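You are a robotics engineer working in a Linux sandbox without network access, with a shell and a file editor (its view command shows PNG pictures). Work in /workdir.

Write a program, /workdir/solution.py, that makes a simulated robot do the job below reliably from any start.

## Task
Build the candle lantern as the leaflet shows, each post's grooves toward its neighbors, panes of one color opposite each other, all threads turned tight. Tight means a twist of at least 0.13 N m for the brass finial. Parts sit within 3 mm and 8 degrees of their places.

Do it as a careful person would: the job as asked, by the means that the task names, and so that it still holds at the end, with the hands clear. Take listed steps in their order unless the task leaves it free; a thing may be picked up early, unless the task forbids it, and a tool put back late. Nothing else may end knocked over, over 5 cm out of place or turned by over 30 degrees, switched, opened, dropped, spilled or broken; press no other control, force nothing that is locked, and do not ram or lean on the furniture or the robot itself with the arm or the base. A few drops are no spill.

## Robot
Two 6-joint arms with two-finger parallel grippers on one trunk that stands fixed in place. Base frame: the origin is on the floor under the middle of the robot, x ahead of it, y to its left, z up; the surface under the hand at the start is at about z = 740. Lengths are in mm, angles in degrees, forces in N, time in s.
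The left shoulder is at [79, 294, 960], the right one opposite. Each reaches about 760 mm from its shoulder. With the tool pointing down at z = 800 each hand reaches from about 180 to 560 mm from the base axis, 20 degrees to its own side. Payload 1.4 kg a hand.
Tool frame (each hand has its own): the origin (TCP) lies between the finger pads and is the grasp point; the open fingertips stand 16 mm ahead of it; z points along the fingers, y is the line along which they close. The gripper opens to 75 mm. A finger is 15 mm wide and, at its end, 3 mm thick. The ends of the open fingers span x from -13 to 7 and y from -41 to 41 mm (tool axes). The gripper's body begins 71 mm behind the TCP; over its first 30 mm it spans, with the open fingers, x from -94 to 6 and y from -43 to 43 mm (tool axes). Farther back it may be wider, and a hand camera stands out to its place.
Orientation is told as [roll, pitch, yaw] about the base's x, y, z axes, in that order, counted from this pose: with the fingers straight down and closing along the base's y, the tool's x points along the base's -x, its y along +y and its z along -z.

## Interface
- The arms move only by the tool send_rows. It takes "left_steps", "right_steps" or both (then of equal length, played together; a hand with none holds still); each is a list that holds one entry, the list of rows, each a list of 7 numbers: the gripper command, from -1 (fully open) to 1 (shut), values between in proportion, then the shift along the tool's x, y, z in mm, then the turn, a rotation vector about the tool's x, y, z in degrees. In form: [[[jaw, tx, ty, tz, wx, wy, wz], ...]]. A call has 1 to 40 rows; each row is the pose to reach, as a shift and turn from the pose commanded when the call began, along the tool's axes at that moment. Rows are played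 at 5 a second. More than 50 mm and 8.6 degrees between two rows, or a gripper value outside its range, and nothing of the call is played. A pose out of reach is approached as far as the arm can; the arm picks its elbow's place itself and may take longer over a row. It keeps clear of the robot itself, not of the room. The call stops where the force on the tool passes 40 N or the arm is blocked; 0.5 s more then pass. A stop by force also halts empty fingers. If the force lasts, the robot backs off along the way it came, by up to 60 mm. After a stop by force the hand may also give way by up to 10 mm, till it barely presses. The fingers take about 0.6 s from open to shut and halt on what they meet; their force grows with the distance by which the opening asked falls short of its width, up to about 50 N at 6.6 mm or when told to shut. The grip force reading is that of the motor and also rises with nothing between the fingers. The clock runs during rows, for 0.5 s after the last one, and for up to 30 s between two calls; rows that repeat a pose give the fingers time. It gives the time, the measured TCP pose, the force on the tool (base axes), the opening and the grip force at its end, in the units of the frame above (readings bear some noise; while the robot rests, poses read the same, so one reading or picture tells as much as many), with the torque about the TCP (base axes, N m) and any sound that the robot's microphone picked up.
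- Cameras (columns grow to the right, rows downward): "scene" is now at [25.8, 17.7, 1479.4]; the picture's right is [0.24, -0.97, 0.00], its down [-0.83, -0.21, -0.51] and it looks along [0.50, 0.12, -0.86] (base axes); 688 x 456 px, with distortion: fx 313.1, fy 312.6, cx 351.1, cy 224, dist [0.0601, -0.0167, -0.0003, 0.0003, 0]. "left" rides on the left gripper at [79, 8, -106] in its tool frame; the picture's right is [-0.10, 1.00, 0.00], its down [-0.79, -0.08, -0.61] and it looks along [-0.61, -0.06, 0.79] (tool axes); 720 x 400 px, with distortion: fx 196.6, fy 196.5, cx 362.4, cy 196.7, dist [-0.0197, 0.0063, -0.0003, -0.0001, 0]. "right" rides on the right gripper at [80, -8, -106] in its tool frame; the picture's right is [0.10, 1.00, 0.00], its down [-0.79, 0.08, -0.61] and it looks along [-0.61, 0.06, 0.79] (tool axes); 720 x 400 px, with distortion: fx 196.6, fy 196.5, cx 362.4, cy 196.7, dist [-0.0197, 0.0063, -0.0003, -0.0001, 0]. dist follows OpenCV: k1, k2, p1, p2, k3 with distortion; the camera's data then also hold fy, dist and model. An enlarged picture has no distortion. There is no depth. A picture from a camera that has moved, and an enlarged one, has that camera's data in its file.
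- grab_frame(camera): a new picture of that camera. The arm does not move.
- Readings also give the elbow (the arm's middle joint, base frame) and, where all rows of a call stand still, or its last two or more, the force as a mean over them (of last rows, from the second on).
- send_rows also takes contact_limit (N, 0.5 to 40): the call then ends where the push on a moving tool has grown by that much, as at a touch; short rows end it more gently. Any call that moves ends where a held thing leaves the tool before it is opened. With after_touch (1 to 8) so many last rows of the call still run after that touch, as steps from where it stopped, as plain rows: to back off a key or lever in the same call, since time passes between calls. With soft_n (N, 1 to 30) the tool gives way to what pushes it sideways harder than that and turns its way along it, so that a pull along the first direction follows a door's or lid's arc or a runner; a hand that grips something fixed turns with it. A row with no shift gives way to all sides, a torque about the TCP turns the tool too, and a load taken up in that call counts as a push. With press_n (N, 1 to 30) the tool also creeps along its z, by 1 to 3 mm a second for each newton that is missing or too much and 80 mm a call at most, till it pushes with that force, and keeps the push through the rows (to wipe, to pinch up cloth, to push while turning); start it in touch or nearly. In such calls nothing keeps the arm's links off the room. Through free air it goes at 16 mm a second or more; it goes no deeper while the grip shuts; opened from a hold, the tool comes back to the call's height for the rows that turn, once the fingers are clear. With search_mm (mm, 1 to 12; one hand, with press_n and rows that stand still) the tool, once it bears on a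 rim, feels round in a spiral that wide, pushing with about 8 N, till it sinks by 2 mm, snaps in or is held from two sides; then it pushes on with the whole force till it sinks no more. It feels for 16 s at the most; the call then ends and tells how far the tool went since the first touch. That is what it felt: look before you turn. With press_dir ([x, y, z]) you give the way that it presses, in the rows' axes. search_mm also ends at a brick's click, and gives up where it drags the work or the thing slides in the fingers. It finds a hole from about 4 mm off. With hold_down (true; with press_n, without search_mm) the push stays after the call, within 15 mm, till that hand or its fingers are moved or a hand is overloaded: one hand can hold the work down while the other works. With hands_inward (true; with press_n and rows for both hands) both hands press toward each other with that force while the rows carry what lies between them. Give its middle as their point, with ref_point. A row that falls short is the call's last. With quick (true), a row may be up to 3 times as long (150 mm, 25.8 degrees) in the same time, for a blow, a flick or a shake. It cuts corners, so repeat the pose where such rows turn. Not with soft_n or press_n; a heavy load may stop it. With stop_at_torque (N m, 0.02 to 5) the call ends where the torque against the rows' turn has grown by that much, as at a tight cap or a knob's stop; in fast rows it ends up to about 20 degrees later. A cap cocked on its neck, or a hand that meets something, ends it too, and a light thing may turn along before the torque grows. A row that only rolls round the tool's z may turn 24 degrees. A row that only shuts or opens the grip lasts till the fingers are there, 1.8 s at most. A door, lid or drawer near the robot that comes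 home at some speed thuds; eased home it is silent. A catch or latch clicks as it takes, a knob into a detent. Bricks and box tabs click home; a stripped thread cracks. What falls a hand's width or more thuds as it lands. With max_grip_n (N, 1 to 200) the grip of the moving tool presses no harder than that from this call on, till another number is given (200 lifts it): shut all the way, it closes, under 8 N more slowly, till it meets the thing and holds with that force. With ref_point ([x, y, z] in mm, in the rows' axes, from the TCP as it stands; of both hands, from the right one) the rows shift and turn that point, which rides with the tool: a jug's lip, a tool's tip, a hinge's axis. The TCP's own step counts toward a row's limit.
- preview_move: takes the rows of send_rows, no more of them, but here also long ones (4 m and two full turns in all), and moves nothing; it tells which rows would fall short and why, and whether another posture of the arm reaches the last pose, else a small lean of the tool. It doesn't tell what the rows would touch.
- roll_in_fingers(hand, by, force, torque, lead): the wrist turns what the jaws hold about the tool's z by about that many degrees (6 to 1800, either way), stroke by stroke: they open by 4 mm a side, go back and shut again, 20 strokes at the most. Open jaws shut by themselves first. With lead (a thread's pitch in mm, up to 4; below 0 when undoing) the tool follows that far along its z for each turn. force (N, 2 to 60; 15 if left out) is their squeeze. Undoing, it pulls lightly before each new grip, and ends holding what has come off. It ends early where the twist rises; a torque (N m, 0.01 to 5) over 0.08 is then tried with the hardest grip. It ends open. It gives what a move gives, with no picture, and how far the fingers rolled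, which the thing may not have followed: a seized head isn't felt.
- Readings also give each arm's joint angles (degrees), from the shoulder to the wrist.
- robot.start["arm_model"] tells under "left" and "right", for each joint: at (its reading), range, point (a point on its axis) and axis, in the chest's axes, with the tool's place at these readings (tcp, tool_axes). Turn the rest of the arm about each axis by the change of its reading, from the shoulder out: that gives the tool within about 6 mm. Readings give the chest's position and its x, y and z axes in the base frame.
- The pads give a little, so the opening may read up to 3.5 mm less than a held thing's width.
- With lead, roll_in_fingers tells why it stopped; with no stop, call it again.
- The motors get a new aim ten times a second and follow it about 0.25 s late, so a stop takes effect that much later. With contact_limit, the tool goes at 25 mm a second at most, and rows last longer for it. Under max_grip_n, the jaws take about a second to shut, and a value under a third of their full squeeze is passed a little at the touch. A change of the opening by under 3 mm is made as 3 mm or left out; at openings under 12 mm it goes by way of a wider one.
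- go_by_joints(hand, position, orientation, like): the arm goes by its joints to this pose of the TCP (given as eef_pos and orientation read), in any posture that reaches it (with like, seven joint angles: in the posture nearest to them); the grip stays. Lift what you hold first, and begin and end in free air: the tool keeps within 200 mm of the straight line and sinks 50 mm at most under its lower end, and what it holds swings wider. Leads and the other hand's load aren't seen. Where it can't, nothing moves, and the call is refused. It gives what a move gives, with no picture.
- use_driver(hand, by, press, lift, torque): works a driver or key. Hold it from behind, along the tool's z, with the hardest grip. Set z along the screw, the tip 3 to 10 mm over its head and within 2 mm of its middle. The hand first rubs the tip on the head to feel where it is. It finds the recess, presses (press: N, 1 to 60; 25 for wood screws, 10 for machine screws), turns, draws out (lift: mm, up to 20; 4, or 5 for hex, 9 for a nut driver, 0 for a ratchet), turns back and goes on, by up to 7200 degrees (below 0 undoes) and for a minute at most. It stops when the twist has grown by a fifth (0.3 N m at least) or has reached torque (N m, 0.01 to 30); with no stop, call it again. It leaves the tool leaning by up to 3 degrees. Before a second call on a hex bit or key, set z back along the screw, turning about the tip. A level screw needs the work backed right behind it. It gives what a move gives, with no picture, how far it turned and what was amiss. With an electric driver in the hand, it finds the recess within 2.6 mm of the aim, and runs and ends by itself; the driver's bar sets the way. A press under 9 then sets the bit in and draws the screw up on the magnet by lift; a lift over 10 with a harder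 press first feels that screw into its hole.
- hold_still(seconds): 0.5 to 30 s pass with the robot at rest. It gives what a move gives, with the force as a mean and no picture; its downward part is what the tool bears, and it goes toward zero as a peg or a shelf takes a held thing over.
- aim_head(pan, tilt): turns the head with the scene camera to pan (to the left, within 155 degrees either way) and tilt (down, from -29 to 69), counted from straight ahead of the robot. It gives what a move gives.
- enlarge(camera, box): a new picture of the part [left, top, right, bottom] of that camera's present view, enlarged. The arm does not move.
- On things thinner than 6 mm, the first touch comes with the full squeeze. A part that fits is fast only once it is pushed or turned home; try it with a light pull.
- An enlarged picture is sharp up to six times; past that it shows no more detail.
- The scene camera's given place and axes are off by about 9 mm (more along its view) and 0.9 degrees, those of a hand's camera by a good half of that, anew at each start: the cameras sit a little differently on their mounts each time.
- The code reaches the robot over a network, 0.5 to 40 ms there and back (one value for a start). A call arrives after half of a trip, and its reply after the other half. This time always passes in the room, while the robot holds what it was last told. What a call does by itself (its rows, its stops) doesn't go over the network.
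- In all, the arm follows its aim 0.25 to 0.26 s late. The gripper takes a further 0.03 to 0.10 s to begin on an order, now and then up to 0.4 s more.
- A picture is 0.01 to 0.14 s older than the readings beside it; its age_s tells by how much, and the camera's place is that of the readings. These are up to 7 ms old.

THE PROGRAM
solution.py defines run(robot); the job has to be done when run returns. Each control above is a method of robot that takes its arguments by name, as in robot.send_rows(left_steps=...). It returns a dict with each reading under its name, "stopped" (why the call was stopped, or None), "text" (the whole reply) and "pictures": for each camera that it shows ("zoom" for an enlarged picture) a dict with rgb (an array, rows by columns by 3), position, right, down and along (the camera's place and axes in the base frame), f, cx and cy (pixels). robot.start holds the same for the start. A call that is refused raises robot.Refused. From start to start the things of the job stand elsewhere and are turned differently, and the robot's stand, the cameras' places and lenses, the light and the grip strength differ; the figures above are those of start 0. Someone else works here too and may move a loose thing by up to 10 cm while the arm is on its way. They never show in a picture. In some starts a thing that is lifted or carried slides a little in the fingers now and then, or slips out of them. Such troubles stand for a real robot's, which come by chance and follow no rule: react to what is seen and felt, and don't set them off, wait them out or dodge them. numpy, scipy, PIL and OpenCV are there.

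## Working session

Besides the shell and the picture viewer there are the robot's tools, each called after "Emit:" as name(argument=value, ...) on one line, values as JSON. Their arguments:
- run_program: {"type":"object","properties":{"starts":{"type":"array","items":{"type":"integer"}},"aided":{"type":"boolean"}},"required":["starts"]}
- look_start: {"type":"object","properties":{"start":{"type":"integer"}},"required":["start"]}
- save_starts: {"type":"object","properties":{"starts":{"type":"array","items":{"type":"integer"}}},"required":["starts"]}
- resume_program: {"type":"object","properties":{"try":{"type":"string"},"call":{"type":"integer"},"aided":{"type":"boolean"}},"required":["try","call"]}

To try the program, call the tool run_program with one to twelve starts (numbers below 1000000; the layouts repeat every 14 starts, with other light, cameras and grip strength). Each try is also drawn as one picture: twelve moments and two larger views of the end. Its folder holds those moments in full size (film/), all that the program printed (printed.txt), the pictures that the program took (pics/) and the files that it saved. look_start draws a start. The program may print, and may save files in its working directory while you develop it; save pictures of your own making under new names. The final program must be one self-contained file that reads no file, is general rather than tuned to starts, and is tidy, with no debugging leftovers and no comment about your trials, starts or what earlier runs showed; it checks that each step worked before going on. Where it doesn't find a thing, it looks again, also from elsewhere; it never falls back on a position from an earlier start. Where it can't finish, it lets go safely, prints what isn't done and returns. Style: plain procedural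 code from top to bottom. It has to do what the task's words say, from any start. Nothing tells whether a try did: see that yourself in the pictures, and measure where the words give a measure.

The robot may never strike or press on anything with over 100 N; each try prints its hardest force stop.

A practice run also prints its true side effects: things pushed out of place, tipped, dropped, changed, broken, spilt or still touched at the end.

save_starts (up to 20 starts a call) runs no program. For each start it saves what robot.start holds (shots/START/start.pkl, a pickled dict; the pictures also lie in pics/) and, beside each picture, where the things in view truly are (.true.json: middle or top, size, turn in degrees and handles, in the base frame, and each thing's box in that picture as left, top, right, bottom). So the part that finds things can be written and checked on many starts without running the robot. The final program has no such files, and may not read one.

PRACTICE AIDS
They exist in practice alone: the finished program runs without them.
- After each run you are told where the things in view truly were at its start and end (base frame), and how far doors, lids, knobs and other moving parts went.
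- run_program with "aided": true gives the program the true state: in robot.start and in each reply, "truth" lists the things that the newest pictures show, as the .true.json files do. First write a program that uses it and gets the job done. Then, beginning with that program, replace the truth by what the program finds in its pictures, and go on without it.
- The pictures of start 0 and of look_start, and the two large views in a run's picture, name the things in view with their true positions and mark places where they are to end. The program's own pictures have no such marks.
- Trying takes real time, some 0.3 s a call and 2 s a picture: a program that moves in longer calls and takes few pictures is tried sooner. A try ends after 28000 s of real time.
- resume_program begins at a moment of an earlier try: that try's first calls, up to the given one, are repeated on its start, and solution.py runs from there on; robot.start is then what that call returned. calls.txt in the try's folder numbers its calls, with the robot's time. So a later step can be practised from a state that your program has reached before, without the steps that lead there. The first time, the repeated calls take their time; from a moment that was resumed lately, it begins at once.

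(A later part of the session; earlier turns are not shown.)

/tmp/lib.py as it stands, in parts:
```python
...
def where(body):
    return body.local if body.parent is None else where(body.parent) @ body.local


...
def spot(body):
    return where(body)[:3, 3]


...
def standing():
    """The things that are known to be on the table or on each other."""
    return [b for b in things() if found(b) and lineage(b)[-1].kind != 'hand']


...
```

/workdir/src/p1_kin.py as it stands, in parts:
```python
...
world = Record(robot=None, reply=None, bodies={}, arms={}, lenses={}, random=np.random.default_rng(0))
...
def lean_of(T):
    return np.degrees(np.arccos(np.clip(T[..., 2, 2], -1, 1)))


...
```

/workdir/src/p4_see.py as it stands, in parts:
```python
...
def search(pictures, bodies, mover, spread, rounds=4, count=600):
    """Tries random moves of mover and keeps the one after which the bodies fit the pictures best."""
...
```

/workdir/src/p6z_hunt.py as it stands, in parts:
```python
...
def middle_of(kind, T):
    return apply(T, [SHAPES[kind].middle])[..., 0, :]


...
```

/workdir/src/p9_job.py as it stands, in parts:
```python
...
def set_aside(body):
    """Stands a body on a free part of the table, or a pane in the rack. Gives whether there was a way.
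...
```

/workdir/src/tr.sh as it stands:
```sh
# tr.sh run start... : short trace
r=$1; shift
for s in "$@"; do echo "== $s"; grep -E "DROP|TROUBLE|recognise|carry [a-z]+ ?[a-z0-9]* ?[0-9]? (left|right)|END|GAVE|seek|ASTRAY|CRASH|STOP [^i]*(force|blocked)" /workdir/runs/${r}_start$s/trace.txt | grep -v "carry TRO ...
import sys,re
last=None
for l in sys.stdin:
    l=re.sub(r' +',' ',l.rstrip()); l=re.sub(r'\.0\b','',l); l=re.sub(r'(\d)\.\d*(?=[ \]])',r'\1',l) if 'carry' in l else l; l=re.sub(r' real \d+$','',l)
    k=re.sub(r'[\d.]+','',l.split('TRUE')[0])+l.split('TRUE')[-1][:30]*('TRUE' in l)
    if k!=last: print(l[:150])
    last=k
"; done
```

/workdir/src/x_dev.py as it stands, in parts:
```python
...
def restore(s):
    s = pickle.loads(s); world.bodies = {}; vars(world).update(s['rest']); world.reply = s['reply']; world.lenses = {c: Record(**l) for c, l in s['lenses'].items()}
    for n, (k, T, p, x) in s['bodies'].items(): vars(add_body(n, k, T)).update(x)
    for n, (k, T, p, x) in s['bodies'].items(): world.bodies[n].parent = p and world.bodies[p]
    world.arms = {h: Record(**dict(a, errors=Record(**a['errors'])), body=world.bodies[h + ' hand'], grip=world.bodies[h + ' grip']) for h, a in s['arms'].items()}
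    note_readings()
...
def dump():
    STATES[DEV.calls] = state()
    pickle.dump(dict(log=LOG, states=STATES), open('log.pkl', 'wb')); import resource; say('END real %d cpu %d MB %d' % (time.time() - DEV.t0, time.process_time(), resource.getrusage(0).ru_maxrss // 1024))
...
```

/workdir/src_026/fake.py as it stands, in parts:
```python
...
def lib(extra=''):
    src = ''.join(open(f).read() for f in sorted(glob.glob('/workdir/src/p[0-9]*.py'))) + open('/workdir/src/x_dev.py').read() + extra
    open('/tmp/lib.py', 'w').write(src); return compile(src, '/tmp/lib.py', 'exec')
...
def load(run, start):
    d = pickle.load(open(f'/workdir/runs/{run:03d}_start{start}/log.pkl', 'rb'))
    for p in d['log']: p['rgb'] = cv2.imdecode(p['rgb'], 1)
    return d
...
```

```bash
cd /workdir/src; cat p5_find.py; grep -n "^def \|^[A-Z_]* = " p1_kin.py p4_see.py p6_cal.py; cat t_n.py t_x.py e_drop.py fake.py
```

```text
# ---------------------------------------------------------------- finding things

WORK_AREA = np.stack(np.meshgrid(np.arange(150., 900, 6), np.arange(-560., 620, 6), TABLE), -1).reshape(-1, 3)
SYMMETRY = {'leaflet': 120, 'base': 90, 'frame': 90, 'holder': 180, 'rack': 360}
LOOSE = ['rack', 'holder', 'base', 'frame', 'leaflet', 'cup', 'candle'] + ['finial %d' % i for i in range(4)]


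def lay_out_model():
    """Enters all things of the job; they stay nowhere until they are found."""
    for name in LOOSE:
        add_body(name, name.split()[0], NOWHERE)
    for i in range(4):
        add_body('post %d' % i, 'post', PEG_SEATS[i], world.bodies['holder'])
        add_body('pane %d' % i, PANES[i // 2], SLOT_SEATS[i], world.bodies['rack'])


def distance_to_arms(points):
    return np.min([length(points[..., :2] - shoulder(hand)[:2]) for hand in SIDE], 0)


def floor_points(ignore=()):
    """A search tree of the points of the table that things other than these stand over."""
    return cKDTree(skin_points(standing_but([b for root in ignore for b in family(root)]))[:, :2])


def pattern(root):
    """Coloured points and upper edges of a body and its load, in its own frame, and points just beside it."""
    paint, edges, skin = {}, [], []
    for body in family(root):
        T, form = inverse(where(root)) @ where(body), body.shape
        upper = form.paint[form.paint[:, 2] >= form.paint[:, 2].max() / 2]
        paint.setdefault(form.colour, []).append(apply(T, upper * (.9, .9, 1)))
        level = (form.points[:, 2] >= upper[:, 2].min()) & (np.abs(form.ways[:, 2]) < .1)
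        edges.append(np.hstack([apply(T, form.points[level]), form.ways[level] @ T[:3, :3].T]))
        skin.append(apply(T, form.skin))
    edges = thin(np.vstack(edges), 80)
    beside = world.random.uniform(-1, 1, (2000, 3)) * (root.shape.box[0] + (16, 16, 0))
    beside = thin(beside[cKDTree(np.vstack(skin)).query(beside)[0] > 9], 50)
    return Record(edges=edges[:, :3], ways=edges[:, 3:], beside=beside,
                  paint={colour: thin(np.vstack(points), 50) for colour, points in paint.items()})


def vacant_pixels(picture, root):
    """The part of a picture that no other known thing covers."""
    vacant, back = np.ones(picture.size[::-1], np.uint8), inverse(where(picture.camera))
    for body in things():
        if found(body) and lineage(body)[-1] is not root:
            for solid in body.shape.solids:
                seen = apply(back @ where(body), solid)
                if seen[:, 2].min() > 25:
                    cv2.fillConvexPoly(vacant, cv2.convexHull(project(picture, seen).astype(np.int32)), 0)
    return cv2.erode(vacant, np.ones((5, 5)))


def likely_places(picture, root, count):
    """The poses on the table at which a body fits the picture best."""
    marks, back, vacant = pattern(root), inverse(where(picture.camera)), vacant_pixels(picture, root)
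    own = colour_map(picture, root.shape.colour) * vacant
    others = [b for b in things() if b is not root and b.parent is None and found(b)]
    places = WORK_AREA[(distance_to_arms(WORK_AREA) < 740 + .4 * root.shape.radius) & (room_on_table(WORK_AREA) > -15)]
    places = places[inside(picture, apply(back, places), 0)]
    if others and len(places):
        taken = cKDTree(np.vstack([apply(where(b), b.shape.paint)[:, :2] for b in others]))
        places = places[taken.query(places[:, :2])[0] > min(root.shape.box[0, :2].min() - 6, 40)]
    if root.kind in SYMMETRY:
        colour, points = list(marks.paint.items())[-1]
        likeness = colour_map(picture, colour) * vacant
        shares = piecewise(lambda p: lookup(picture, likeness, apply(back, p[:, None] + points * (.7, .7, 1))).mean(-1), places, 2000)
        places = places[np.argsort(-shares)[:900]]

    def score(T):
        spill = 0 if root.kind == 'candle' else lookup(picture, own, apply(back @ T, marks.beside)).mean(-1)
        return sum(match(picture, marks, back @ T, 6, vacant)) - .7 * spill

    yaws = np.arange(-150, -150 + SYMMETRY.get(root.kind, 1), 3 if root.kind == 'leaflet' else 9)
    poses = upright(places[:, None], yaws).reshape(-1, 4, 4)
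    scores, best = piecewise(score, poses, 1000), []
    while len(best) < count and len(scores):
        best.append(poses[scores.argmax()])
        far = length(poses[:, :3, 3] - best[-1][:3, 3]) > max(root.shape.radius / 4, 20)
        poses, scores = poses[far], scores[far]
    return best


def tell_colour(pictures, pane):
    top = apply(where(pane), prism(circle(35) * (1, 0), 100, 112))
    pane.kind = max(PANES, key=lambda kind: sum(
        lookup(p, colour_map(p, SHAPES[kind].colour), apply(inverse(where(p.camera)), top)).sum() for p in pictures))
    pane.shape = SHAPES[pane.kind]


def face_grooves(pictures, post):
    """Turns a post of the model by quarters so that its grooves lie as in the pictures. Gives the turn."""
    start, shares = post.local, {}
    post.shape = POST_HEAD
    for yaw in (0, 90, 180, -90):
        post.local = start @ upright(yaw=yaw)
        result = fit(pictures, [post], {post.name: on_table(.4, 1, .3)}, (2, 1.5))
        shares[yaw] = result.overall * (result.count[post.name] > 15) + .05 * (yaw == 0)
    yaw = max(shares, key=shares.get)
    post.shape, post.local = SHAPES['post'], start @ upright(yaw=yaw)
    return yaw


def stand_on_table(camera, root):
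    """Slides a body along the line of sight until it stands upright on the table."""
    eye, point = spot(camera), apply(where(root), [root.shape.middle])[0]
    height = root.shape.middle[2]
    point = eye + (point - eye) * (TABLE + height - eye[2]) / (point[2] - eye[2])
    root.local = upright(point, yaw_of(where(root))) @ pose(-root.shape.middle)


def confirm(camera, root):
    """Fits a body on the table to a close picture. Gives that picture if the body truly is there."""
    bodies, big = family(root), root.kind in SYMMETRY
    picture = snap(camera, corners_of(bodies), 10)
    search([picture], bodies, root, (3, 3, 5, .6, .6, 3) if big else (3, 3, 0, 0, 0, 0), 5, 400)
    freedom = {root.name: on_table(8, 3, 8, 1) if big else on_table(4, 1e-3)}
    for pane in bodies[1:] if root.kind == 'rack' else ():
        tell_colour([picture], pane)
        search([picture], [pane], pane, (1, .2, 0, 2.2, 0, .1), 3, 150)
        freedom[pane.name] = (1, .2, 1e-3, 1.5, .1, .2)
    fit([picture], bodies, freedom, (6, 4, 3, 2))
    for post in bodies[1:] if root.kind == 'holder' else ():
        face_grooves([picture], post)
    result = fit([picture], bodies, freedom, (2, 1.5, 1.2))
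    colour = match(picture, template(picture, bodies), np.eye(4)[None], 0)[0][0]
    stand_on_table(picture.camera, root)
    picture.maps.clear()
    return picture if result.overall > .45 and colour > .4 and sum(result.count.values()) > 12 else None


def find(picture, root):
    """Looks for a body all over a picture. Gives a close picture of it, or None."""
    root.local, tries = NOWHERE, []
    for T in likely_places(picture, root, 4 if root.kind in SYMMETRY else 8):
        root.local = T
        tries.append((search([picture], family(root), root, (4, 4, 0, 0, 0, 4 * (root.kind in SYMMETRY)), 4, 200), root.local))
    for _, T in sorted(tries, key=lambda t: -t[0])[:3]:
        root.local = T
        close = confirm(picture.camera.name, root)
        if close:
            return close
    root.local = NOWHERE
    return None


def overview():
    return mosaic('scene', prism(np.array([(200, -480), (200, 560), (800, -450), (800, 520)]), TABLE, TABLE + 120))


def note_table_outline(picture):
    """Finds the edges of the table, as far as they lie in the picture."""
    grid = np.stack(np.meshgrid(np.arange(120., 900, 5), np.arange(-620., 700, 5), TABLE), -1)[:, :, 0]
    seen = apply(inverse(where(picture.camera)), grid)
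    top = (lookup(picture, colour_map(picture, 'table'), seen) > .4) & inside(picture, seen)
    _, labels, sizes, _ = cv2.connectedComponentsWithStats(cv2.morphologyEx(top.astype(np.uint8), cv2.MORPH_OPEN, np.ones((5, 5))))
    world.table = ConvexHull(grid[labels == 1 + sizes[1:, cv2.CC_STAT_AREA].argmax()][:, :2]).equations


def level_camera(pictures, roots):
    """Corrects the scene camera's pose so that these bodies stand flat on the table."""
    freedom = {'scene': np.repeat((10, 1), 3), **{root.name: on_table(20, 3) for root in roots}}
    fit(pictures, [b for root in roots for b in family(root) if root.kind != 'rack' or b is root], freedom, (8, 6, 4, 3, 2, 1.5, 1.2))


def first_survey():
    park_both()
    command('aim_head', pan=5, tilt=55)
    rest()
    half = world.lenses['scene'].size / 2
    add_body('scene', 'camera', camera_pose(enlarged('scene', half, half)))
    lay_out_model()
    world.table = ConvexHull(rectangle(170, 400, 500, 50)).equations
    picture = overview()
    note_table_outline(picture)
    big = things('rack', 'holder', 'base', 'frame')
    close = [find(picture, root) for root in big]
    level_camera([p for p in close if p], [root for root in big if found(root)])
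    for name in LOOSE[4:]:
        find(picture, world.bodies[name])


def in_view(hand, T, points):
    """For poses of the hand, which of the points its camera sees past the fingers."""
    seen = apply(inverse(T @ world.bodies[hand].local), points)
    x, y = np.moveaxis(seen[..., :2] / np.maximum(seen[..., 2:], 1), -1, 0)
    return (seen[..., 2] > 60) & (np.abs(x) < 1.2) & (y > -.92) & (y < -.12)


def in_sight(eyes, points, around, near=8.):
    """For each eye, which of the points it has a free line of sight to."""
    ways = eyes[..., None, :] - points
    steps = np.arange(near, 200, 6.)[:, None] / length(ways)[..., None, None]
    return around.tree.query(points[:, None] + ways[..., None, :] * steps, distance_upper_bound=7)[0].min(-1) > 6


def random_hand_poses(hand, low, high, count):
    """Reachable poses with the tool in a box, and their joint angles."""
    position = world.random.uniform(low, high, (count, 3))
    yaw = bearing(position - shoulder(hand)) + world.random.uniform(-110, 110, count)
    T = tool(position, yaw, world.random.uniform(-10, 75, count)) @ pose(axes=about([1, 0, 0], world.random.normal(0, 14, count)))
    joints = joints_for(hand, T)
    reached = slack(hand, joints) > 5
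    return T[reached], joints[reached]


def best_view(hand, points, weights):
    """The joint angles from which the hand's camera sees most of these points, and which of them it sees."""
    T, joints = random_hand_poses(hand, (200, 200 * SIDE[hand] - 380, 950), (680, 200 * SIDE[hand] + 380, 1120), 6000)
    eyes, around = (T @ world.bodies[hand].local)[:, :3, 3], surroundings(hand)
    shown = in_view(hand, T, points) & (length(points - eyes[:, None]) < 1.5 * (eyes[:, None, 2] - TABLE))
    best = thin(np.argsort(-(shown @ weights))[:150], 60)
    best = best[clearance(hand, joints[best], loaded_bulk(hand), around, 45) > 40]
    if len(best) == 0:
        raise Trouble('the %s hand has nowhere to look from' % hand)
    shown = shown[best] & in_sight(eyes[best], points, around)
    return joints[best][(shown @ weights).argmax()], shown[(shown @ weights).argmax()]


def poses_facing(hand, point, count):
    """Reachable poses of the hand, well above the table, in which its camera faces a point, and their joint angles."""
    yaw = bearing(point - shoulder(hand)) + world.random.uniform(-130, 130, count)
    T = tool(np.zeros(3), yaw, world.random.uniform(-10, 85, count)) @ pose(axes=about(AHEAD, world.random.normal(0, 20, count)))
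    seen = unit(world.random.uniform((-.9, -.75, 1), (.9, -.3, 1), (count, 1, 3))) * world.random.uniform(180, 460, (count, 1, 1))
    T = pose(point - apply(T @ world.bodies[hand].local, seen)[:, 0]) @ T
    joints = joints_for(hand, T)
    reached = (slack(hand, joints) > 5) & (T[:, 2, 3] > TABLE + 100)
    return T[reached], joints[reached]


def watch(hand, points, across, postures=None, ignore=()):
    """Brings this hand's camera to where it sees these points, looking along across if it can.

    It keeps clear of the other arm in these postures. Where it finds no such place, it stays where it is.
    """
    middle = points.mean(0)
    T, joints = poses_facing(hand, middle, 9000)
    eyes = (T @ world.bodies[hand].local)[:, :3, 3]
    costs = 1 - np.abs(unit(middle - eyes) @ across) + np.abs(length(middle - eyes) - 230) / 400
    costs += np.maximum(20 - slack(hand, joints), 0) / 50 + 2 * (1 - in_view(hand, T, points).mean(-1))
    best = np.argsort(costs)[:900]
    costs[best] += 1.5 * (1 - in_sight(eyes[best], points, surroundings(hand, ignore, postures), 22).mean(-1))
    best = best[np.argsort(costs[best])]
    mover, around, tries = loaded_bulk(hand), surroundings(hand, postures=postures), 0
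    for i in best:
        if tries < 4 and clearance(hand, joints[[i]], mover, around, 45)[0] > 40:
            tries += 1
            if try_travel(hand, joints[i], 30):
                settle(hand)
                return


p1_kin.py:19:TABLE = 740.
p1_kin.py:20:PEDESTAL = np.array([162., 450., 862.])
p1_kin.py:21:SIDE = {'left': 1., 'right': -1.}
p1_kin.py:22:OTHER = {'left': 'right', 'right': 'left'}
p1_kin.py:23:JOINT_LOW = np.array([-148., -88., 25., -88., 2., -118.])
p1_kin.py:24:JOINT_HIGH = np.array([173., 118., 175., 88., 178., 118.])
p1_kin.py:31:FINGERS_DOWN = np.diag([-1., 1., -1.])
p1_kin.py:46:def rotation(vector):
p1_kin.py:52:def about(axis, angle):
p1_kin.py:56:def pose(position=(0, 0, 0), axes=np.eye(3)):
p1_kin.py:63:def upright(position=(0, 0, 0), yaw=0.):
p1_kin.py:67:def tool(position, yaw=0., tilt=0.):
p1_kin.py:72:def raised(T, height):
p1_kin.py:76:def inverse(T):
p1_kin.py:80:def apply(T, points):
p1_kin.py:84:def from_six(six):
p1_kin.py:89:def to_six(T):
p1_kin.py:94:def length(vector):
p1_kin.py:98:def unit(vector):
p1_kin.py:102:def piecewise(function, items, size):
p1_kin.py:107:def wrap(angle, period=360.):
p1_kin.py:111:def yaw_of(T):
p1_kin.py:115:def lean_of(T):
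p1_kin.py:119:def bearing(vector):
p1_kin.py:123:def between(A, B, step, turn=7.):
p1_kin.py:132:def shoulder(hand):
p1_kin.py:136:def arm_plane(azimuth):
p1_kin.py:142:def chain(hand, joints):
p1_kin.py:157:def solve_joints(hand, T):
p1_kin.py:178:def arm_errors(hand, errors):
p1_kin.py:184:def deviation(hand, joints, errors):
p1_kin.py:195:def true_joints(hand, readings, errors):
p1_kin.py:202:def joints_for(hand, T):
p1_kin.py:207:def tool_at(hand, joints):
p1_kin.py:211:def slack(hand, joints):
p1_kin.py:219:def along_links(points):
p1_kin.py:225:def arm_balls(hand, joints):
p4_see.py:3:def camera_pose(picture):
p4_see.py:8:def window(camera, points, pad):
p4_see.py:18:def enlarged(camera, middle, half):
p4_see.py:23:def snap(camera, points, pad=12.):
p4_see.py:28:def mosaic(camera, points):
p4_see.py:47:def as_picture(camera, data):
p4_see.py:53:def corners_of(bodies):
p4_see.py:57:def project(picture, seen):
p4_see.py:61:def inside(picture, seen, border=3):
p4_see.py:66:def solids_in(picture):
p4_see.py:84:def blockers(picture):
p4_see.py:88:def entering(faces, seen):
p4_see.py:97:def unhidden(faces, seen):
p4_see.py:102:def outline(form, eye, spacing):
p4_see.py:118:def edges_in(picture, body, faces, pixels=7.):
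p4_see.py:131:def nearest_edges(picture, pixels, normals, spread):
p4_see.py:149:def fit(pictures, bodies, freedom, spreads=(4, 3, 2, 1.5, 1.2)):
p4_see.py:195:COLOURS = {'walnut': ((-.9, .26, .21), (.33, .09, .09)), 'pine': ((-.4, .14, .26), (.25, .055, .085)),
p4_see.py:201:def lookup(picture, image, seen, *layer):
p4_see.py:206:def sector(picture, seen, ahead):
p4_see.py:211:def table_depth(picture, pixels):
p4_see.py:217:def table_colour(picture):
p4_see.py:229:def room_on_table(points):
p4_see.py:234:def colour_map(picture, colour):
p4_see.py:245:def edge_map(picture, blur):
p4_see.py:262:def thin(points, count):
p4_see.py:266:def template(picture, bodies, count=250):
p4_see.py:282:def match(picture, marks, moves, blur, vacant=None):
p4_see.py:298:def search(pictures, bodies, mover, spread, rounds=4, count=600):
p4_see.py:315:def on_table(shift, turn, lift=1e-3, lean=1e-3):
p6_cal.py:3:def calibrated_camera(hand, readings, values):
p6_cal.py:9:def calibration_views(hand, marks, count):
p6_cal.py:32:def solve_errors(hand, sightings):
p6_cal.py:50:def weight_of(covariance, floor):
p6_cal.py:54:def sight_marks(hand, picture, marks, rough):
p6_cal.py:70:def calibrate(hand):
# dry run of the planning on all layouts with a kinematic robot and perfect sight
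from fake import *
exec(lib()); command=_command
settle=lambda h:None; look=lambda h,s:None; face_grooves=lambda p,b:0; rest=lambda s=.5:None; resurvey=lambda s=None:None
_sj=set_jaws
def set_jaws(h,o,rows=1,**k):
    _sj(h,o,rows,**k)
    if o==0: world.robot.grip=HANDLING[world.next.kind].width; world.robot.r[h+'_grip_width']=world.robot.grip; world.reply=world.robot.r; note_readings()
_carry=carry
def carry(body,goal,plan):
    world.next=body; g=plan.grasp; world.o+=' %s:%s%d/%.0f%s'%(body.kind[:2],plan.hand[0],np.degrees(np.arccos(-g[2,2]+1e-9*np.sign(g[2,2]))),plan.cost,'*' if goal.direct else '' if goal.parent else '^'); _carry(body,goal,plan); body.local=plan.target
_watch=watch
def watch(h,p,a,q=None,ignore=()):
    _watch(h,p,a,q,ignore); v=spot(world.bodies[h])-p.mean(0); world.o+='(%d %.1f)'%(length(v),abs(a@v)/length(v))
def regroup(s): raise SystemError
def screw_down(f):
    p=plan_strokes(f); world.o+=' %s%d'%(p.hand[0],p.angle); f.tight=True
import resource
for S in map(int,sys.argv[1:]):
    R=Fake(S,globals()); begin(R); t=time.time(); from_truth(R.start['truth']); world.o=''
    world.table=ConvexHull(rectangle(350,600,560,50) if S!=8 else np.array([(285,-35),(700,380),(1000,0),(400,-700),(150,-500)])).equations
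    if S==8: world.table=pickle.loads(pickle.load(open('/tmp/s36.pkl','rb')))['rest']['table']
    for n in ('frame','cup','candle'):
        if n not in world.bodies: add_body(n,n,upright((420,-380,740)))
    try:
        for h in SIDE: park(h)
        world.rack_home=None; world.site=choose_site()
        for _,step,*a in STEPS: persist(step,*a)
    except SystemError as e: world.o+=' FAIL '
    print('L%d'%S,world.site[:2],'%ds'%(time.time()-t),'sim %d'%R.r['clock'],'%dMB'%(resource.getrusage(0).ru_maxrss//1024),world.o,flush=True)
from fake import *
exec(lib())
d=pickle.load(open('/workdir/runs/029_start84/log.pkl','rb')); restore(d['states'][256])
pane=world.bodies['pane 2']; t=time.time(); plans=tipping_plans(pane); print(time.time()-t)
for p in plans: print(p.hand,p.owner.name,p.place,p.cost)
plan,places=drag_route(pane,plans); print(time.time()-t,place_of(where(pane)),places)
print(plan_drag(pane,place_steps(place_of(where(pane)),places[0])),time.time()-t)
# practice: let go of loads at random moments, and run the steps in an order of their own
DROP = Record(at=None, rng=None, chance=.6, limit=1500, count={})
_play = play
def play(hand, joints, **options):
    load = load_of(hand)
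    if load and DROP.at is not None and not np.isnan(joints).any():
        n = int((DROP.at - world.reply['clock']) / .2)
        if n < len(joints):
            if n > 0 and _play(hand, joints[:n], **options): return 'stopped'
            DROP.at = None; say('DROP', load.name, spot(load)); set_jaws(hand, HANDLING[load.kind].width + 9, 2); set_jaws(hand, 0, 1); rest(); return 'the held thing left the tool'
    return _play(hand, joints, **options)
_take = take
def take(body, plan):
    DROP.at = None; r = _take(body, plan)
    if body.kind in RESTING and not body.fallen and DROP.count.get(body.name, 0) < DROP.most.get(body.kind, 1) and DROP.rng.uniform() < DROP.chance and body.parent is not None and not world.arms[plan.hand].goal.direct:
        DROP.count[body.name] = DROP.count.get(body.name, 0) + 1; DROP.at = world.reply['clock'] + DROP.rng.uniform(1.5, 8)
    return r
_persist = persist
def persist(step, *a):
    try: _persist(step, *a)
    except Trouble as t: say('GAVE UP', t); clear_hands()
_regroup = regroup
def regroup(s):
    if time.time() - DEV.t0 > DROP.limit: raise KeyError('time')
    _regroup(s)
_carry = carry
def carry(*a):
    if time.time() - DEV.t0 > DROP.limit: raise KeyError('time')
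    _carry(*a)
_begin = begin
def begin(robot):
    _begin(robot); seed = int(abs(sum(robot.start['left_eef_pos']) + 3 * sum(robot.start['right_eef_pos'])) * 10); DROP.rng = np.random.default_rng(seed)
    DROP.most = dict(cup=2, candle=2, frame=1); DROP.chance = .9; S = list(STEPS)
    try:
        with open('/tmp/order_%d' % os.getpid(), 'w'): pass
        import fcntl
        with open('/workdir/order.txt', 'r+') as f:
            fcntl.flock(f, fcntl.LOCK_EX); k = int(f.read() or 0); f.seek(0); f.write('%3d' % (k + 1))
    except OSError: k = seed
    STEPS[1:] = [S[i] for i in [(1, 2, 8, 3), (3, 1, 2), (8, 2, 1), (2, 1, 3), (3, 8), (8, 3)][k % 6]]; say('ORDER', k)
import pickle, json, glob
def lib(extra=''):
    src = ''.join(open(f).read() for f in sorted(glob.glob('/workdir/src/p[0-9]*.py'))) + open('/workdir/src/x_dev.py').read() + extra
    open('/tmp/lib.py', 'w').write(src); return compile(src, '/tmp/lib.py', 'exec')
class Fake:
    "kinematic stand-in for the robot"
    class Refused(Exception): pass
    def __init__(s, n, g):
        s.g = g; s.start = pickle.load(open(f'/workdir/shots/{n}/start.pkl', 'rb')); s.r = {k: v for k, v in s.start.items() if k != 'pictures'}
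        s.start['truth'] = json.load(open(f'/workdir/shots/{n}/pics/000_scene.true.json'))['things']; s.rows = 0
    def send_rows(s, **k):
        g = s.g; np = g['np']
        for h in ('left', 'right'):
            if h + '_steps' in k:
                rows = np.array(k[h + '_steps'][0]); s.rows += len(rows); P = g['from_six'](np.vstack([np.zeros(6), rows[:, 1:]])); d = g['to_six'](g['inverse'](P[:-1]) @ P[1:])
                m = 3 if k.get('quick') else 1
                assert g['length'](d[:, :3]).max() < 50 * m and g['length'](d[:, 3:]).max() < 8.6 * m
                T = g['world'].arms[h].aim @ P[-1]
                s.r[h + '_eef_pos'] = T[:3, 3].tolist(); s.r[h + '_orientation'] = g['Rotation'].from_matrix(T[:3, :3] @ g['FINGERS_DOWN']).as_euler('xyz', degrees=True).tolist()
                s.r[h + '_grip_width'] = (1 - rows[-1, 0]) * 37.5 if rows[-1, 0] < 1 else getattr(s, 'grip', 0); s.r['clock'] += .5 + .2 * len(rows)
        return dict(s.r, stopped=None)
import sys; sys.path.insert(0, '/workdir/dev')
from vw import sheet
import cv2, numpy as np
np.set_printoptions(precision=2, suppress=True, linewidth=170)
def load(run, start):
    d = pickle.load(open(f'/workdir/runs/{run:03d}_start{start}/log.pkl', 'rb'))
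    for p in d['log']: p['rgb'] = cv2.imdecode(p['rgb'], 1)
    return d
class Rec:
    def __init__(s, d): s.start = d['start']
class Crop:
    "serves scene enlargements from logged 6x tiles"
    class Refused(Exception): pass
    def __init__(s, d, g):
        s.g = g; L = d['log']; s.T = [p for p in L if p['tag'] == 'tile']; s.r = dict(L[0]['r']); s.start = dict(d['start'], **s.r); s.full = L[0]; s.n = 0
        s.truth = max([p['truth'] for p in L[:25]], key=len)
    def aim_head(s, **k): return s.r
    hold_still = aim_head
    def enlarge(s, camera, box):
        s.n += 1; lens = s.g['world'].lenses[camera]; u = (np.reshape(box, (2, 2)) - lens.centre) / lens.f; u = np.array([[u[i, 0], u[j, 1]] for i in (0, 1) for j in (0, 1)])
        u = u / (1 + lens.k1 * (u ** 2).sum(1, keepdims=True) * .9); lo, hi = u.min(0), u.max(0); f = min(np.array([688, 452]) / (hi - lo)); c = np.array([344, 226]) - (lo + hi) / 2 * f
        im = np.zeros((452, 688, 3), np.uint8)
        for t in [s.full] + s.T:
            k = f / t['f']; src = cv2.GaussianBlur(t['rgb'], (0, 0), .35 / k) if k < .7 else t['rgb']
            cv2.warpAffine(src, np.array([[k, 0, c[0] - k * t['cx']], [0, k, c[1] - k * t['cy']]]), (688, 452), im, borderMode=cv2.BORDER_TRANSPARENT)
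        return dict(pictures=dict(zoom=dict(s.full, rgb=im, f=f, cx=c[0], cy=c[1])))
```

```bash
cd /workdir/runs; python3 - <<'E'
import re,glob,numpy as np
rows=[]
for f in sorted(glob.glob('027_*/trace.txt')):
    L=open(f).read().splitlines()
    for i,l in enumerate(L):
        if 'recognise' in l and ' True ' in l:
            m=re.search(r'recognise (.*?) True \[(.*?)\].*score ([\d.-]+) TRUE (.*)',l)
            p=np.array(m.group(2).split(),float); t=eval(m.group(4))
            d=min([np.linalg.norm(p-np.array(x[0])) for x in t] or [999])
            n=re.search(r'likeliest .*? (\d) \[',L[i-1]); 
            rows.append((m.group(1).rstrip(' 0123'),f[9:11],float(m.group(3)),int(d),n and n.group(1)))
for k in sorted({r[0] for r in rows}):
    print(k,'GOOD',sorted((r[2],r[4]) for r in rows if r[0]==k and r[3]<40)[:9]); print('   BAD',sorted({(r[2],r[4],r[1]) for r in rows if r[0]==k and r[3]>=40})[-9:])
E
```

```text
candle GOOD [(0.59, '3'), (0.63, '3'), (0.74, '3'), (0.74, '3'), (0.76, '3'), (0.78, '3'), (0.81, '3'), (0.82, '3'), (0.85, '3')]
   BAD []
cup GOOD [(2.05, '3'), (2.06, '3'), (2.18, '3'), (2.25, '3'), (2.27, '3'), (2.38, '3')]
   BAD []
finial GOOD [(0.81, '3'), (0.88, '3'), (0.95, '3'), (1.11, '3'), (1.13, '3'), (1.14, '3'), (1.15, '3'), (1.18, '3'), (1.18, '3')]
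   BAD [(0.8, '2', '77')]
frame GOOD [(1.04, '3'), (1.3, '3'), (1.37, '3'), (1.59, '3'), (1.69, '3'), (1.73, '3'), (1.98, '3'), (1.98, '3'), (2.04, '3')]
   BAD []
post GOOD [(0.41, '3'), (0.62, '3'), (0.71, '3'), (0.73, '3'), (0.73, '3'), (0.74, '3'), (0.77, '3'), (0.78, '3'), (0.81, '3')]
   BAD [(0.39, '2', '77'), (0.44, '3', '70'), (0.47, '2', '77'), (0.48, '2', '77'), (0.56, '2', '77'), (0.6, '3', '80'), (0.89, '2', '77'), (1.0, '2', '77')]
```

```bash
cd /workdir/src; sh tr.sh 027 77 70 | cut -c1-170 | head -70; sed -n 195,262p p4_see.py
```

```text
== 77
 97 126s recognise finial 3 True [ 816.5 -357.5 756.7] lean 36 fallen None score 0.80 TRUE [([481, -351, 752], 77, 0)]
 98 133s carry frame right tilt 10 cost 5 to [ 366 -464 740 -0 -0 -118]
 111 154s DROP frame [ 367.5 -463.9 748.6]
 114 158s feel_way TROUBLE the frame slipped out of the fingers
 139 195s recognise frame True [ 367.3 -464.1 745. ] lean 0 None score 2.10 TRUE [([363, -460, 745], -30, 0)]
 143 203s recognise finial 3 False TRUE [([591, -10, 752], 81, 0), ([481, -351, 752], 77, 0), ([458, -239, 752], 77, 0)]
 147 209s seek_from_above ['frame', 'finial 3']
 160 237s recognise finial 3 False TRUE [([591, -10, 752], 81, 0), ([481, -351, 752], 77, 0), ([458, -239, 752], 77, 0)]
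 193 306s recognise finial 3 True [ 637.9 -137.8 752.6] lean 0 None score 1.20 TRUE [([638, -138, 752], -148, 0)]
 195 321s carry base left tilt 20 cost 0 to [330 -40 740 -0 -0 -90]
 214 350s carry post 0 right tilt 30 cost 0 to [ 50 -50 15 0 0 90]
 251 404s recognise post 0 True [466.6 80.5 749.5] lean 90 fallen None score 1.74 TRUE [([469, 83, 750], -167, 90)]
 253 421s carry post 0 right tilt 70 cost 2 to [534 154 740 0 0 104]
 276 462s recognise post 0 True [542.1 157.6 802. ] lean 0 None score 1.32 TRUE [([545, 159, 802], -166, 180)]
 276 462s carry post 0 left tilt 30 cost 0 to [ 50 -50 15 0 0 90]
 321 523s carry post 2 right tilt 40 cost 1 to [-50 -50 15 0 0 0]
 334 544s DROP post 2 [ 542.5 -167.3 837.5]
 361 576s recognise post 2 True [ 540.9 -167.1 814.3] lean 0 holder score 0.71 TRUE [([541, -165, 814], -90, 0)]
 363 592s carry post 3 right tilt 40 cost 1 to [-50 -50 15 0 0 0]
 381 621s DROP post 3 [274.2 9.7 912. ]
 406 651s recognise post 3 True [752.9 567. 757.6] lean 87 fallen None score 0.89 TRUE [([541, -116, 814], -90, 0)]
 407 658s carry post 2 right tilt 40 cost 1 to [-50 -50 15 0 0 0]
 495 744s recognise post 3 True [748.9 576.3 762.8] lean 87 fallen None score 0.47 TRUE [([540, -116, 814], -90, 0)]
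 496 751s carry post 2 right tilt 47 cost 0 to [-50 -50 15 0 0 0]
 585 831s recognise post 3 True [742.2 598.5 757. ] lean 89 fallen None score 0.56 TRUE [([540, -116, 814], -90, 0)]
 586 838s carry post 2 right tilt 54 cost 0 to [-50 -50 15 0 0 0]
 676 922s recognise post 3 True [757. 579.9 753.8] lean 88 fallen None score 1.00 TRUE [([540, -116, 814], -90, 0)]
 677 930s carry post 2 right tilt 72 cost 2 to [ 324 -242 740 0 0 -23]
 690 954s recognise post 2 True [ 319.5 -245.8 802. ] lean 0 None score 0.73 TRUE [([320, -238, 802], -25, 0)]
 690 954s carry post 2 right tilt 35 cost 1 to [-50 -50 15 0 0 0]
 778 1044s recognise post 3 True [753. 581.2 758.9] lean 80 fallen None score 0.48 TRUE [([540, -116, 814], -90, 0)]
 779 1051s carry post 2 right tilt 38 cost 0 to [-50 -50 15 0 0 0]
 862 1126s recognise post 3 True [750.3 608.6 749.9] lean 88 fallen None score 0.39 TRUE [([540, -116, 814], -90, 0)]
 863 1134s carry post 2 right tilt 44 cost 0 to [-50 -50 15 0 0 0]
 863 1134s CRASH Traceback (most recent call last):
 863 1134s END real 1544 cpu 198 MB 358
== 70
 88 116s carry frame right tilt 10 cost 4 to [ 414 -386 740 0 0 179]
 100 138s DROP frame [ 429.2 -178.3 806.6]
 128 175s recognise frame True [ 431.5 -179.5 758.3] lean 11 fallen None score 2.24 TRUE [([432, -178, 759], -167, 12)]
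 135 185s recognise finial 2 False TRUE [([415, -203, 752], -11, 0), ([615, 93, 752], 78, 0), ([498, -207, 752], 117, 0), ([669, -161, 752], -103, 0)]
 147 202s recognise finial 2 True [ 493.5 -205.5 752.6] lean 0 None score 0.81 TRUE [([498, -207, 752], 117, 0)]
 149 218s carry frame right tilt 20 cost 2 to [ 451 -381 763 -8 -18 -47 ]
 173 260s recognise frame True [ 454.3 -385. 745. ] lean 0 None score 1.98 TRUE [([456, -383, 745], 133, 0)]
 173 260s carry base left tilt 20 cost 0 to [330 0 740 -0 -0 -90]
 193 295s carry post 3 right tilt 25 cost 0 to [ 50 -50 15 0 0 90]
 205 318s DROP post 3 [ 565.8 -114.8 793. ]
 233 349s recognise post 3 True [ 565.1 -115.5 812.7] lean 0 holder score 0.78 TRUE [([565, -113, 814], -85, 0)]
 235 365s carry post 3 right tilt 25 cost 0 to [ 50 -50 15 0 0 90]
 285 421s carry post 0 left tilt 30 cost 0 to [-50 -50 15 0 0 0]
 298 444s DROP post 0 [437.5 45.3 920.8]
 326 474s recognise post 0 True [341.3 8.7 769.8] lean 90 fallen None score 1.64 TRUE [([341, 10, 770], -78, 90)]
 328 488s carry post 1 left tilt 40 cost 1 to [-50 -50 15 0 0 0]
 340 507s DROP post 1 [532.9 -18.2 808.6]
 368 541s recognise post 1 True [340.2 8.7 769.5] lean 90 fallen None score 1.50 TRUE [([341, 10, 770], -78, 90)]
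 375 551s recognise post 0 True [390.4 -14.9 778.9] lean 63 fallen None score 0.44 TRUE [([442, -12, 762], -89, 79)]
 377 565s carry post 2 right tilt 50 cost 1 to [-50 -50 15 0 0 0]
 452 662s recognise post 1 True [340.8 9.8 769.6] lean 90 fallen None score 1.50 TRUE [([341, 10, 770], -78, 90)]
 459 672s recognise post 0 True [417.6 -14.6 773.4] lean 67 fallen None score 0.62 TRUE [([442, -12, 762], -89, 79)]
 461 687s carry post 0 left tilt 60 cost 2 to [534 208 740 0 0 153]
 474 712s ASTRAY [12.8 4.3 -6.1 -0.5 3.1 0.5] [ 33.7 63.4 72.3 53.3 150.2 -74.2] [ 33.8 63.4 70.9 55.6 153.3 -73.9] ["left joints allow a turn about t
 475 713s ASTRAY [12.8 4.3 -6.1 -0.5 3.1 0.6] [ 33.7 63.4 72.3 53.3 150.2 -74.2] [ 33.8 63.4 70.9 55.6 153.3 -74. ] []
 476 714s ASTRAY [12.2 3.1 -4.4 -1.3 3.5 0.1] [ 33.7 63.4 72.3 53.3 150.2 -74.2] [ 33.7 62.7 73.1 52.7 153.9 -74.8] ["left joints allow a turn about t
 477 715s ASTRAY [12.2 3.1 -4.4 -1.3 3.6 0.1] [ 33.7 63.4 72.3 53.3 150.2 -74.2] [ 33.7 62.7 73.1 52.7 154. -74.8] []
 487 734s recognise post 0 True [565.4 259.9 748.8] lean 90 fallen None score 1.66 TRUE [([563, 263, 750], 152, 90)]
 487 734s carry post 0 left tilt 70 cost 1 to [534 208 740 0 0 119]
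 511 786s recognise post 0 True [537.1 206.7 802. ] lean 0 None score 1.21 TRUE [([535, 209, 802], -59, 180)]
 511 786s carry post 0 left tilt 30 cost 0 to [-50 50 15 -0 -0 -90]
 587 884s recognise post 1 True [340.8 9.5 769.8] lean 90 fallen None score 1.05 TRUE [([341, 10, 770], -78, 90)]
COLOURS = {'walnut': ((-.9, .26, .21), (.33, .09, .09)), 'pine': ((-.4, .14, .26), (.25, .055, .085)),
           'brass': ((-.8, .25, .85), (.7, .2, .2)), 'pink': ((-.48, .39, -.1), (.35, .16, .1)),
           'teal': ((-.6, -.55, .06), (.4, .25, .1)), 'ivory': ((-.05, .01, .03), (.25, .04, .06)),
           'table': ((-.08, 0, .01), (.17, .03, .04))}


def lookup(picture, image, seen, *layer):
    x, y = np.moveaxis(np.clip(project(picture, seen).round(), 0, picture.size - 1).astype(int), -1, 0)
    return image[(*layer, y, x)]


def sector(picture, seen, ahead):
    """The layer of an edge map for edges that run from the points seen toward those ahead."""
    return np.round((bearing(project(picture, ahead) - project(picture, seen)) + 90) / 22.5).astype(int) % 8


def table_depth(picture, pixels):
    """The points of the table's plane that these pixels show, in the camera's frame."""
    T, rays = where(picture.camera), np.column_stack([(pixels - picture.centre) / picture.f, np.ones(len(pixels))])
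    return rays * (T[2, 3] - TABLE) / np.maximum(-rays @ T[2, :3], .2)[:, None]


def table_colour(picture):
    """The colour of the bare table in a picture, or in the camera's last one that showed enough of it."""
    lens, T = world.lenses[picture.camera.name], where(picture.camera)
    seen = table_depth(picture, world.random.uniform(0, picture.size - 1, (1500, 2)))
    points = apply(T, seen)
    seen = seen[(room_on_table(points) > 15) & (points[:, 2] < TABLE + 1)]
    colours = lookup(picture, picture.smooth, seen[unhidden(blockers(picture), seen)])
    if len(colours) > 60:
        lens.table = np.median(colours[colours.sum(1) >= np.percentile(colours.sum(1), 40)], 0)
    return lens.table


def room_on_table(points):
    """How far inside the table's edges these points lie."""
    return -(points[..., :2] @ world.table[:, :2].T + world.table[:, 2]).max(-1)


def colour_map(picture, colour):
    """For each pixel, from 0 to 1, how like this colour it is."""
    if 'features' not in picture.maps:
        red, green, blue = np.moveaxis(np.log((picture.smooth + 8) / (table_colour(picture).astype(np.float32) + 8)), -1, 0)
        picture.maps['features'] = (red + green + blue) / 3, red - green, np.minimum(green - blue, .9)
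    if colour not in picture.maps:
        square = sum(((f - mean) / spread) ** 2 for f, mean, spread in zip(picture.maps['features'], *COLOURS[colour]))
        picture.maps[colour] = cv2.GaussianBlur(1 / (1 + (square / 4) ** 3), (0, 0), 1.)
    return picture.maps[colour]


def edge_map(picture, blur):
    """For eight directions and each pixel, from 0 to 255, how near an edge with that normal is."""
    if blur not in picture.maps:
        xx = xy = yy = 0
        for channel in cv2.split(picture.smooth):
            gx, gy = cv2.Sobel(np.log(channel + 25), -1, 1, 0) / 8, cv2.Sobel(np.log(channel + 25), -1, 0, 1) / 8
            xx, xy, yy = xx + gx * gx, xy + gx * gy, yy + gy * gy
        layers = []
        for angle in np.arange(8, dtype=np.float32) * np.pi / 8:
            across = np.abs(xx * np.cos(angle) ** 2 + xy * np.sin(2 * angle) + yy * np.sin(angle) ** 2)
            layer = np.clip((np.sqrt(across) - 1.5 * np.sqrt(np.abs(xx + yy - across)) - .004) / .035, 0, 1)
            layer = cv2.dilate((255 * layer).astype(np.uint8), np.ones((2 * int(blur / 2) + 1,) * 2))
            layers.append(cv2.GaussianBlur(layer, (0, 0), blur / 2 + .3))
        picture.maps[blur] = np.array(layers)
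    return picture.maps[blur]


def thin(points, count):
```

```bash
cd /workdir/src; cat ed.py; grep -H "no way" ../runs/027_*/printed.txt | sort | uniq -c; cat > t_y.py <<'E'
from fake import *
exec(lib())
for s in map(int,sys.argv[1:]):
    d=pickle.load(open('/workdir/runs/027_start%d/log.pkl'%s,'rb')); seen=set()
    for e in d['log']:
        if e['f']=='resurvey':
            restore(e['after'])
            for b in standing():
                if b.fallen:
                    m=middle_of(b.kind,where(b)); k=(b.kind,*(m//20))
                    if k in seen: continue
                    seen.add(k)
                    pickle.dump((e['after'],b.name),open('/workdir/cases/%d_%d_%s.pkl'%(s,e['call'],b.name.replace(' ','')),'wb'))
E
mkdir -p ../cases; python3 t_y.py 70 71 72 73 74 75 76 78 79 80 81; ls ../cases | wc -l
cat > t_z.py <<'E'
from fake import *
exec(lib())
def carry(b,g,p): world.got=p
for f in sys.argv[1:] or sorted(glob.glob('/workdir/cases/*.pkl')):
    s,n=pickle.load(open(f,'rb')); restore(s); b=world.bodies[n]; t=time.time(); world.got=None
    for x in world.bodies.values(): vars(x).setdefault('dropped',False)
    r=set_aside(b); p=world.got
    print(f.split('/')[-1][:-4],middle_of(b.kind,where(b)).round(),'lean %d'%lean_of(where(b)),'base',spot(world.bodies['base'])[:2].round(),'%.0fs'%(time.time()-t),p and '%s %.1f lean %d'%(p.hand[0],p.cost,lean_of(p.target)),flush=True)
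E
OMP_NUM_THREADS=1 python3 t_z.py
```

```text
def sub(f,a,b):
    f='/workdir/src/'+f; s=open(f).read(); assert a in s,(f,a); open(f,'w').write(s.replace(a,b,1))
def redef(f,name,text):
    import re
    f='/workdir/src/'+f; s=open(f).read(); m=re.search(r'^def %s\(.*?(?=^\S|\Z)'%name,s,re.S|re.M) 
    m=re.search(r'^def %s\(.*?\n(?=\n\n\S|\n*\Z)'%name,s,re.S|re.M); assert m,name
    open(f,'w').write(s[:m.start()]+text.strip('\n')+'\n'+s[m.end():])
      1 ../runs/027_start70/printed.txt:Trying again: there is no way to reach the post 0
      7 ../runs/027_start70/printed.txt:Trying again: there is no way to reach the post 1
      9 ../runs/027_start71/printed.txt:Trying again: there is no way to reach the finial 2
      6 ../runs/027_start72/printed.txt:Trying again: there is no way to reach the finial 0
      7 ../runs/027_start73/printed.txt:Trying again: there is no way to reach the finial 0
      2 ../runs/027_start76/printed.txt:Trying again: there is no way to reach the post 1
      9 ../runs/027_start79/printed.txt:Trying again: there is no way to reach the candle
38
70_105_frame [ 432. -179.  758.] lean 11 base [501. 211.] 1s r 2.4 lean 20
70_302_post0 [341.   9. 770.] lean 89 base [334.   8.] 1s None
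70_344_post0 [390. -15. 779.] lean 63 base [334.   8.] 1s None
70_427_post0 [418. -15. 773.] lean 67 base [334.   8.] 1s l 2.0 lean 0
71_336_candle [463. 177. 758.] lean 89 base [302.  -2.] 0s l 0.7 lean 0
71_497_finial2 [310.  30. 770.] lean 88 base [302.  -2.] 2s None
72_272_finial2 [ 292. -165.  749.] lean 114 base [295. -35.] 0s r 7.5 lean 89
72_415_finial0 [ 482. -120.  761.] lean 88 base [295. -35.] 2s None
72_460_finial0 [ 482. -120.  762.] lean 88 base [295. -35.] 2s None
72_649_finial3 [ 623. -180.  749.] lean 112 base [295. -36.] 0s r 9.4 lean 89
73_194_finial0 [264. 145. 751.] lean 89 base [330.   6.] 0s l 7.3 lean 89
73_232_finial0 [307. 236. 751.] lean 90 base [330.   6.] 0s None
73_518_candle [330. 237. 759.] lean 89 base [330.   6.] 0s l 3.7 lean 0
73_518_finial0 [299. 236. 751.] lean 89 base [330.   6.] 0s None
73_659_candle [352.  64. 781.] lean 88 base [330.   6.] 0s l 1.6 lean 0
74_105_frame [ 458. -298.  752.] lean 5 base [579. 209.] 0s r 2.1 lean 19
74_464_candle [344.   8. 792.] lean 56 base [322.  29.] 2s r 3.7 lean 12
75_183_finial0 [248. 288. 750.] lean 118 base [296. -19.] 1s l 6.9 lean 89
75_271_finial3 [336.  18. 770.] lean 87 base [296. -19.] 2s l 7.0 lean 29
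75_461_finial2 [304. -38. 767.] lean 90 base [295. -19.] 1s r 5.4 lean 29
76_137_frame [ 335. -159.  751.] lean 5 base [393. 249.] 1s r 2.3 lean 20
76_223_post2 [ 506. -174.  750.] lean 89 base [322.  -1.] 0s r 1.5 lean 0
76_289_post3 [388. -90. 749.] lean 89 base [322.  -1.] 0s l 1.9 lean 0
76_329_post3 [380. -91. 749.] lean 89 base [322.  -1.] 0s l 1.7 lean 0
76_580_post1 [447.  28. 760.] lean 80 base [321.  -0.] 1s None
76_606_post1 [447.  27. 760.] lean 80 base [321.  -0.] 1s None
76_760_finial1 [ 488. -207.  750.] lean 89 base [322.  -1.] 0s r 3.2 lean 15
78_124_post0 [300. -69. 750.] lean 89 base [421.  26.] 1s r 1.9 lean 0
78_190_post1 [ 363. -126.  749.] lean 89 base [421.  26.] 0s r 1.9 lean 0
78_254_post0 [ 401. -417.  749.] lean 89 base [421.  26.] 0s r 2.3 lean 0
79_265_candle [377.  -4. 793.] lean 74 base [372.  10.] 1s r 2.0 lean 0
79_337_candle [407. -20. 780.] lean 89 base [372.  10.] 2s None
79_362_candle [407. -20. 779.] lean 89 base [372.  10.] 2s None
79_477_candle [408. -20. 779.] lean 89 base [372.  10.] 2s None
79_590_finial1 [ 364. -195.  749.] lean 112 base [372.  10.] 0s r 8.8 lean 89
79_678_finial0 [415. -85. 751.] lean 88 base [372.  10.] 1s r 4.4 lean 15
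80_328_finial3 [ 429. -142.  750.] lean 88 base [321.   0.] 1s r 2.9 lean 15
80_835_post3 [205. 337. 756.] lean 85 base [322.   1.] 0s None
```

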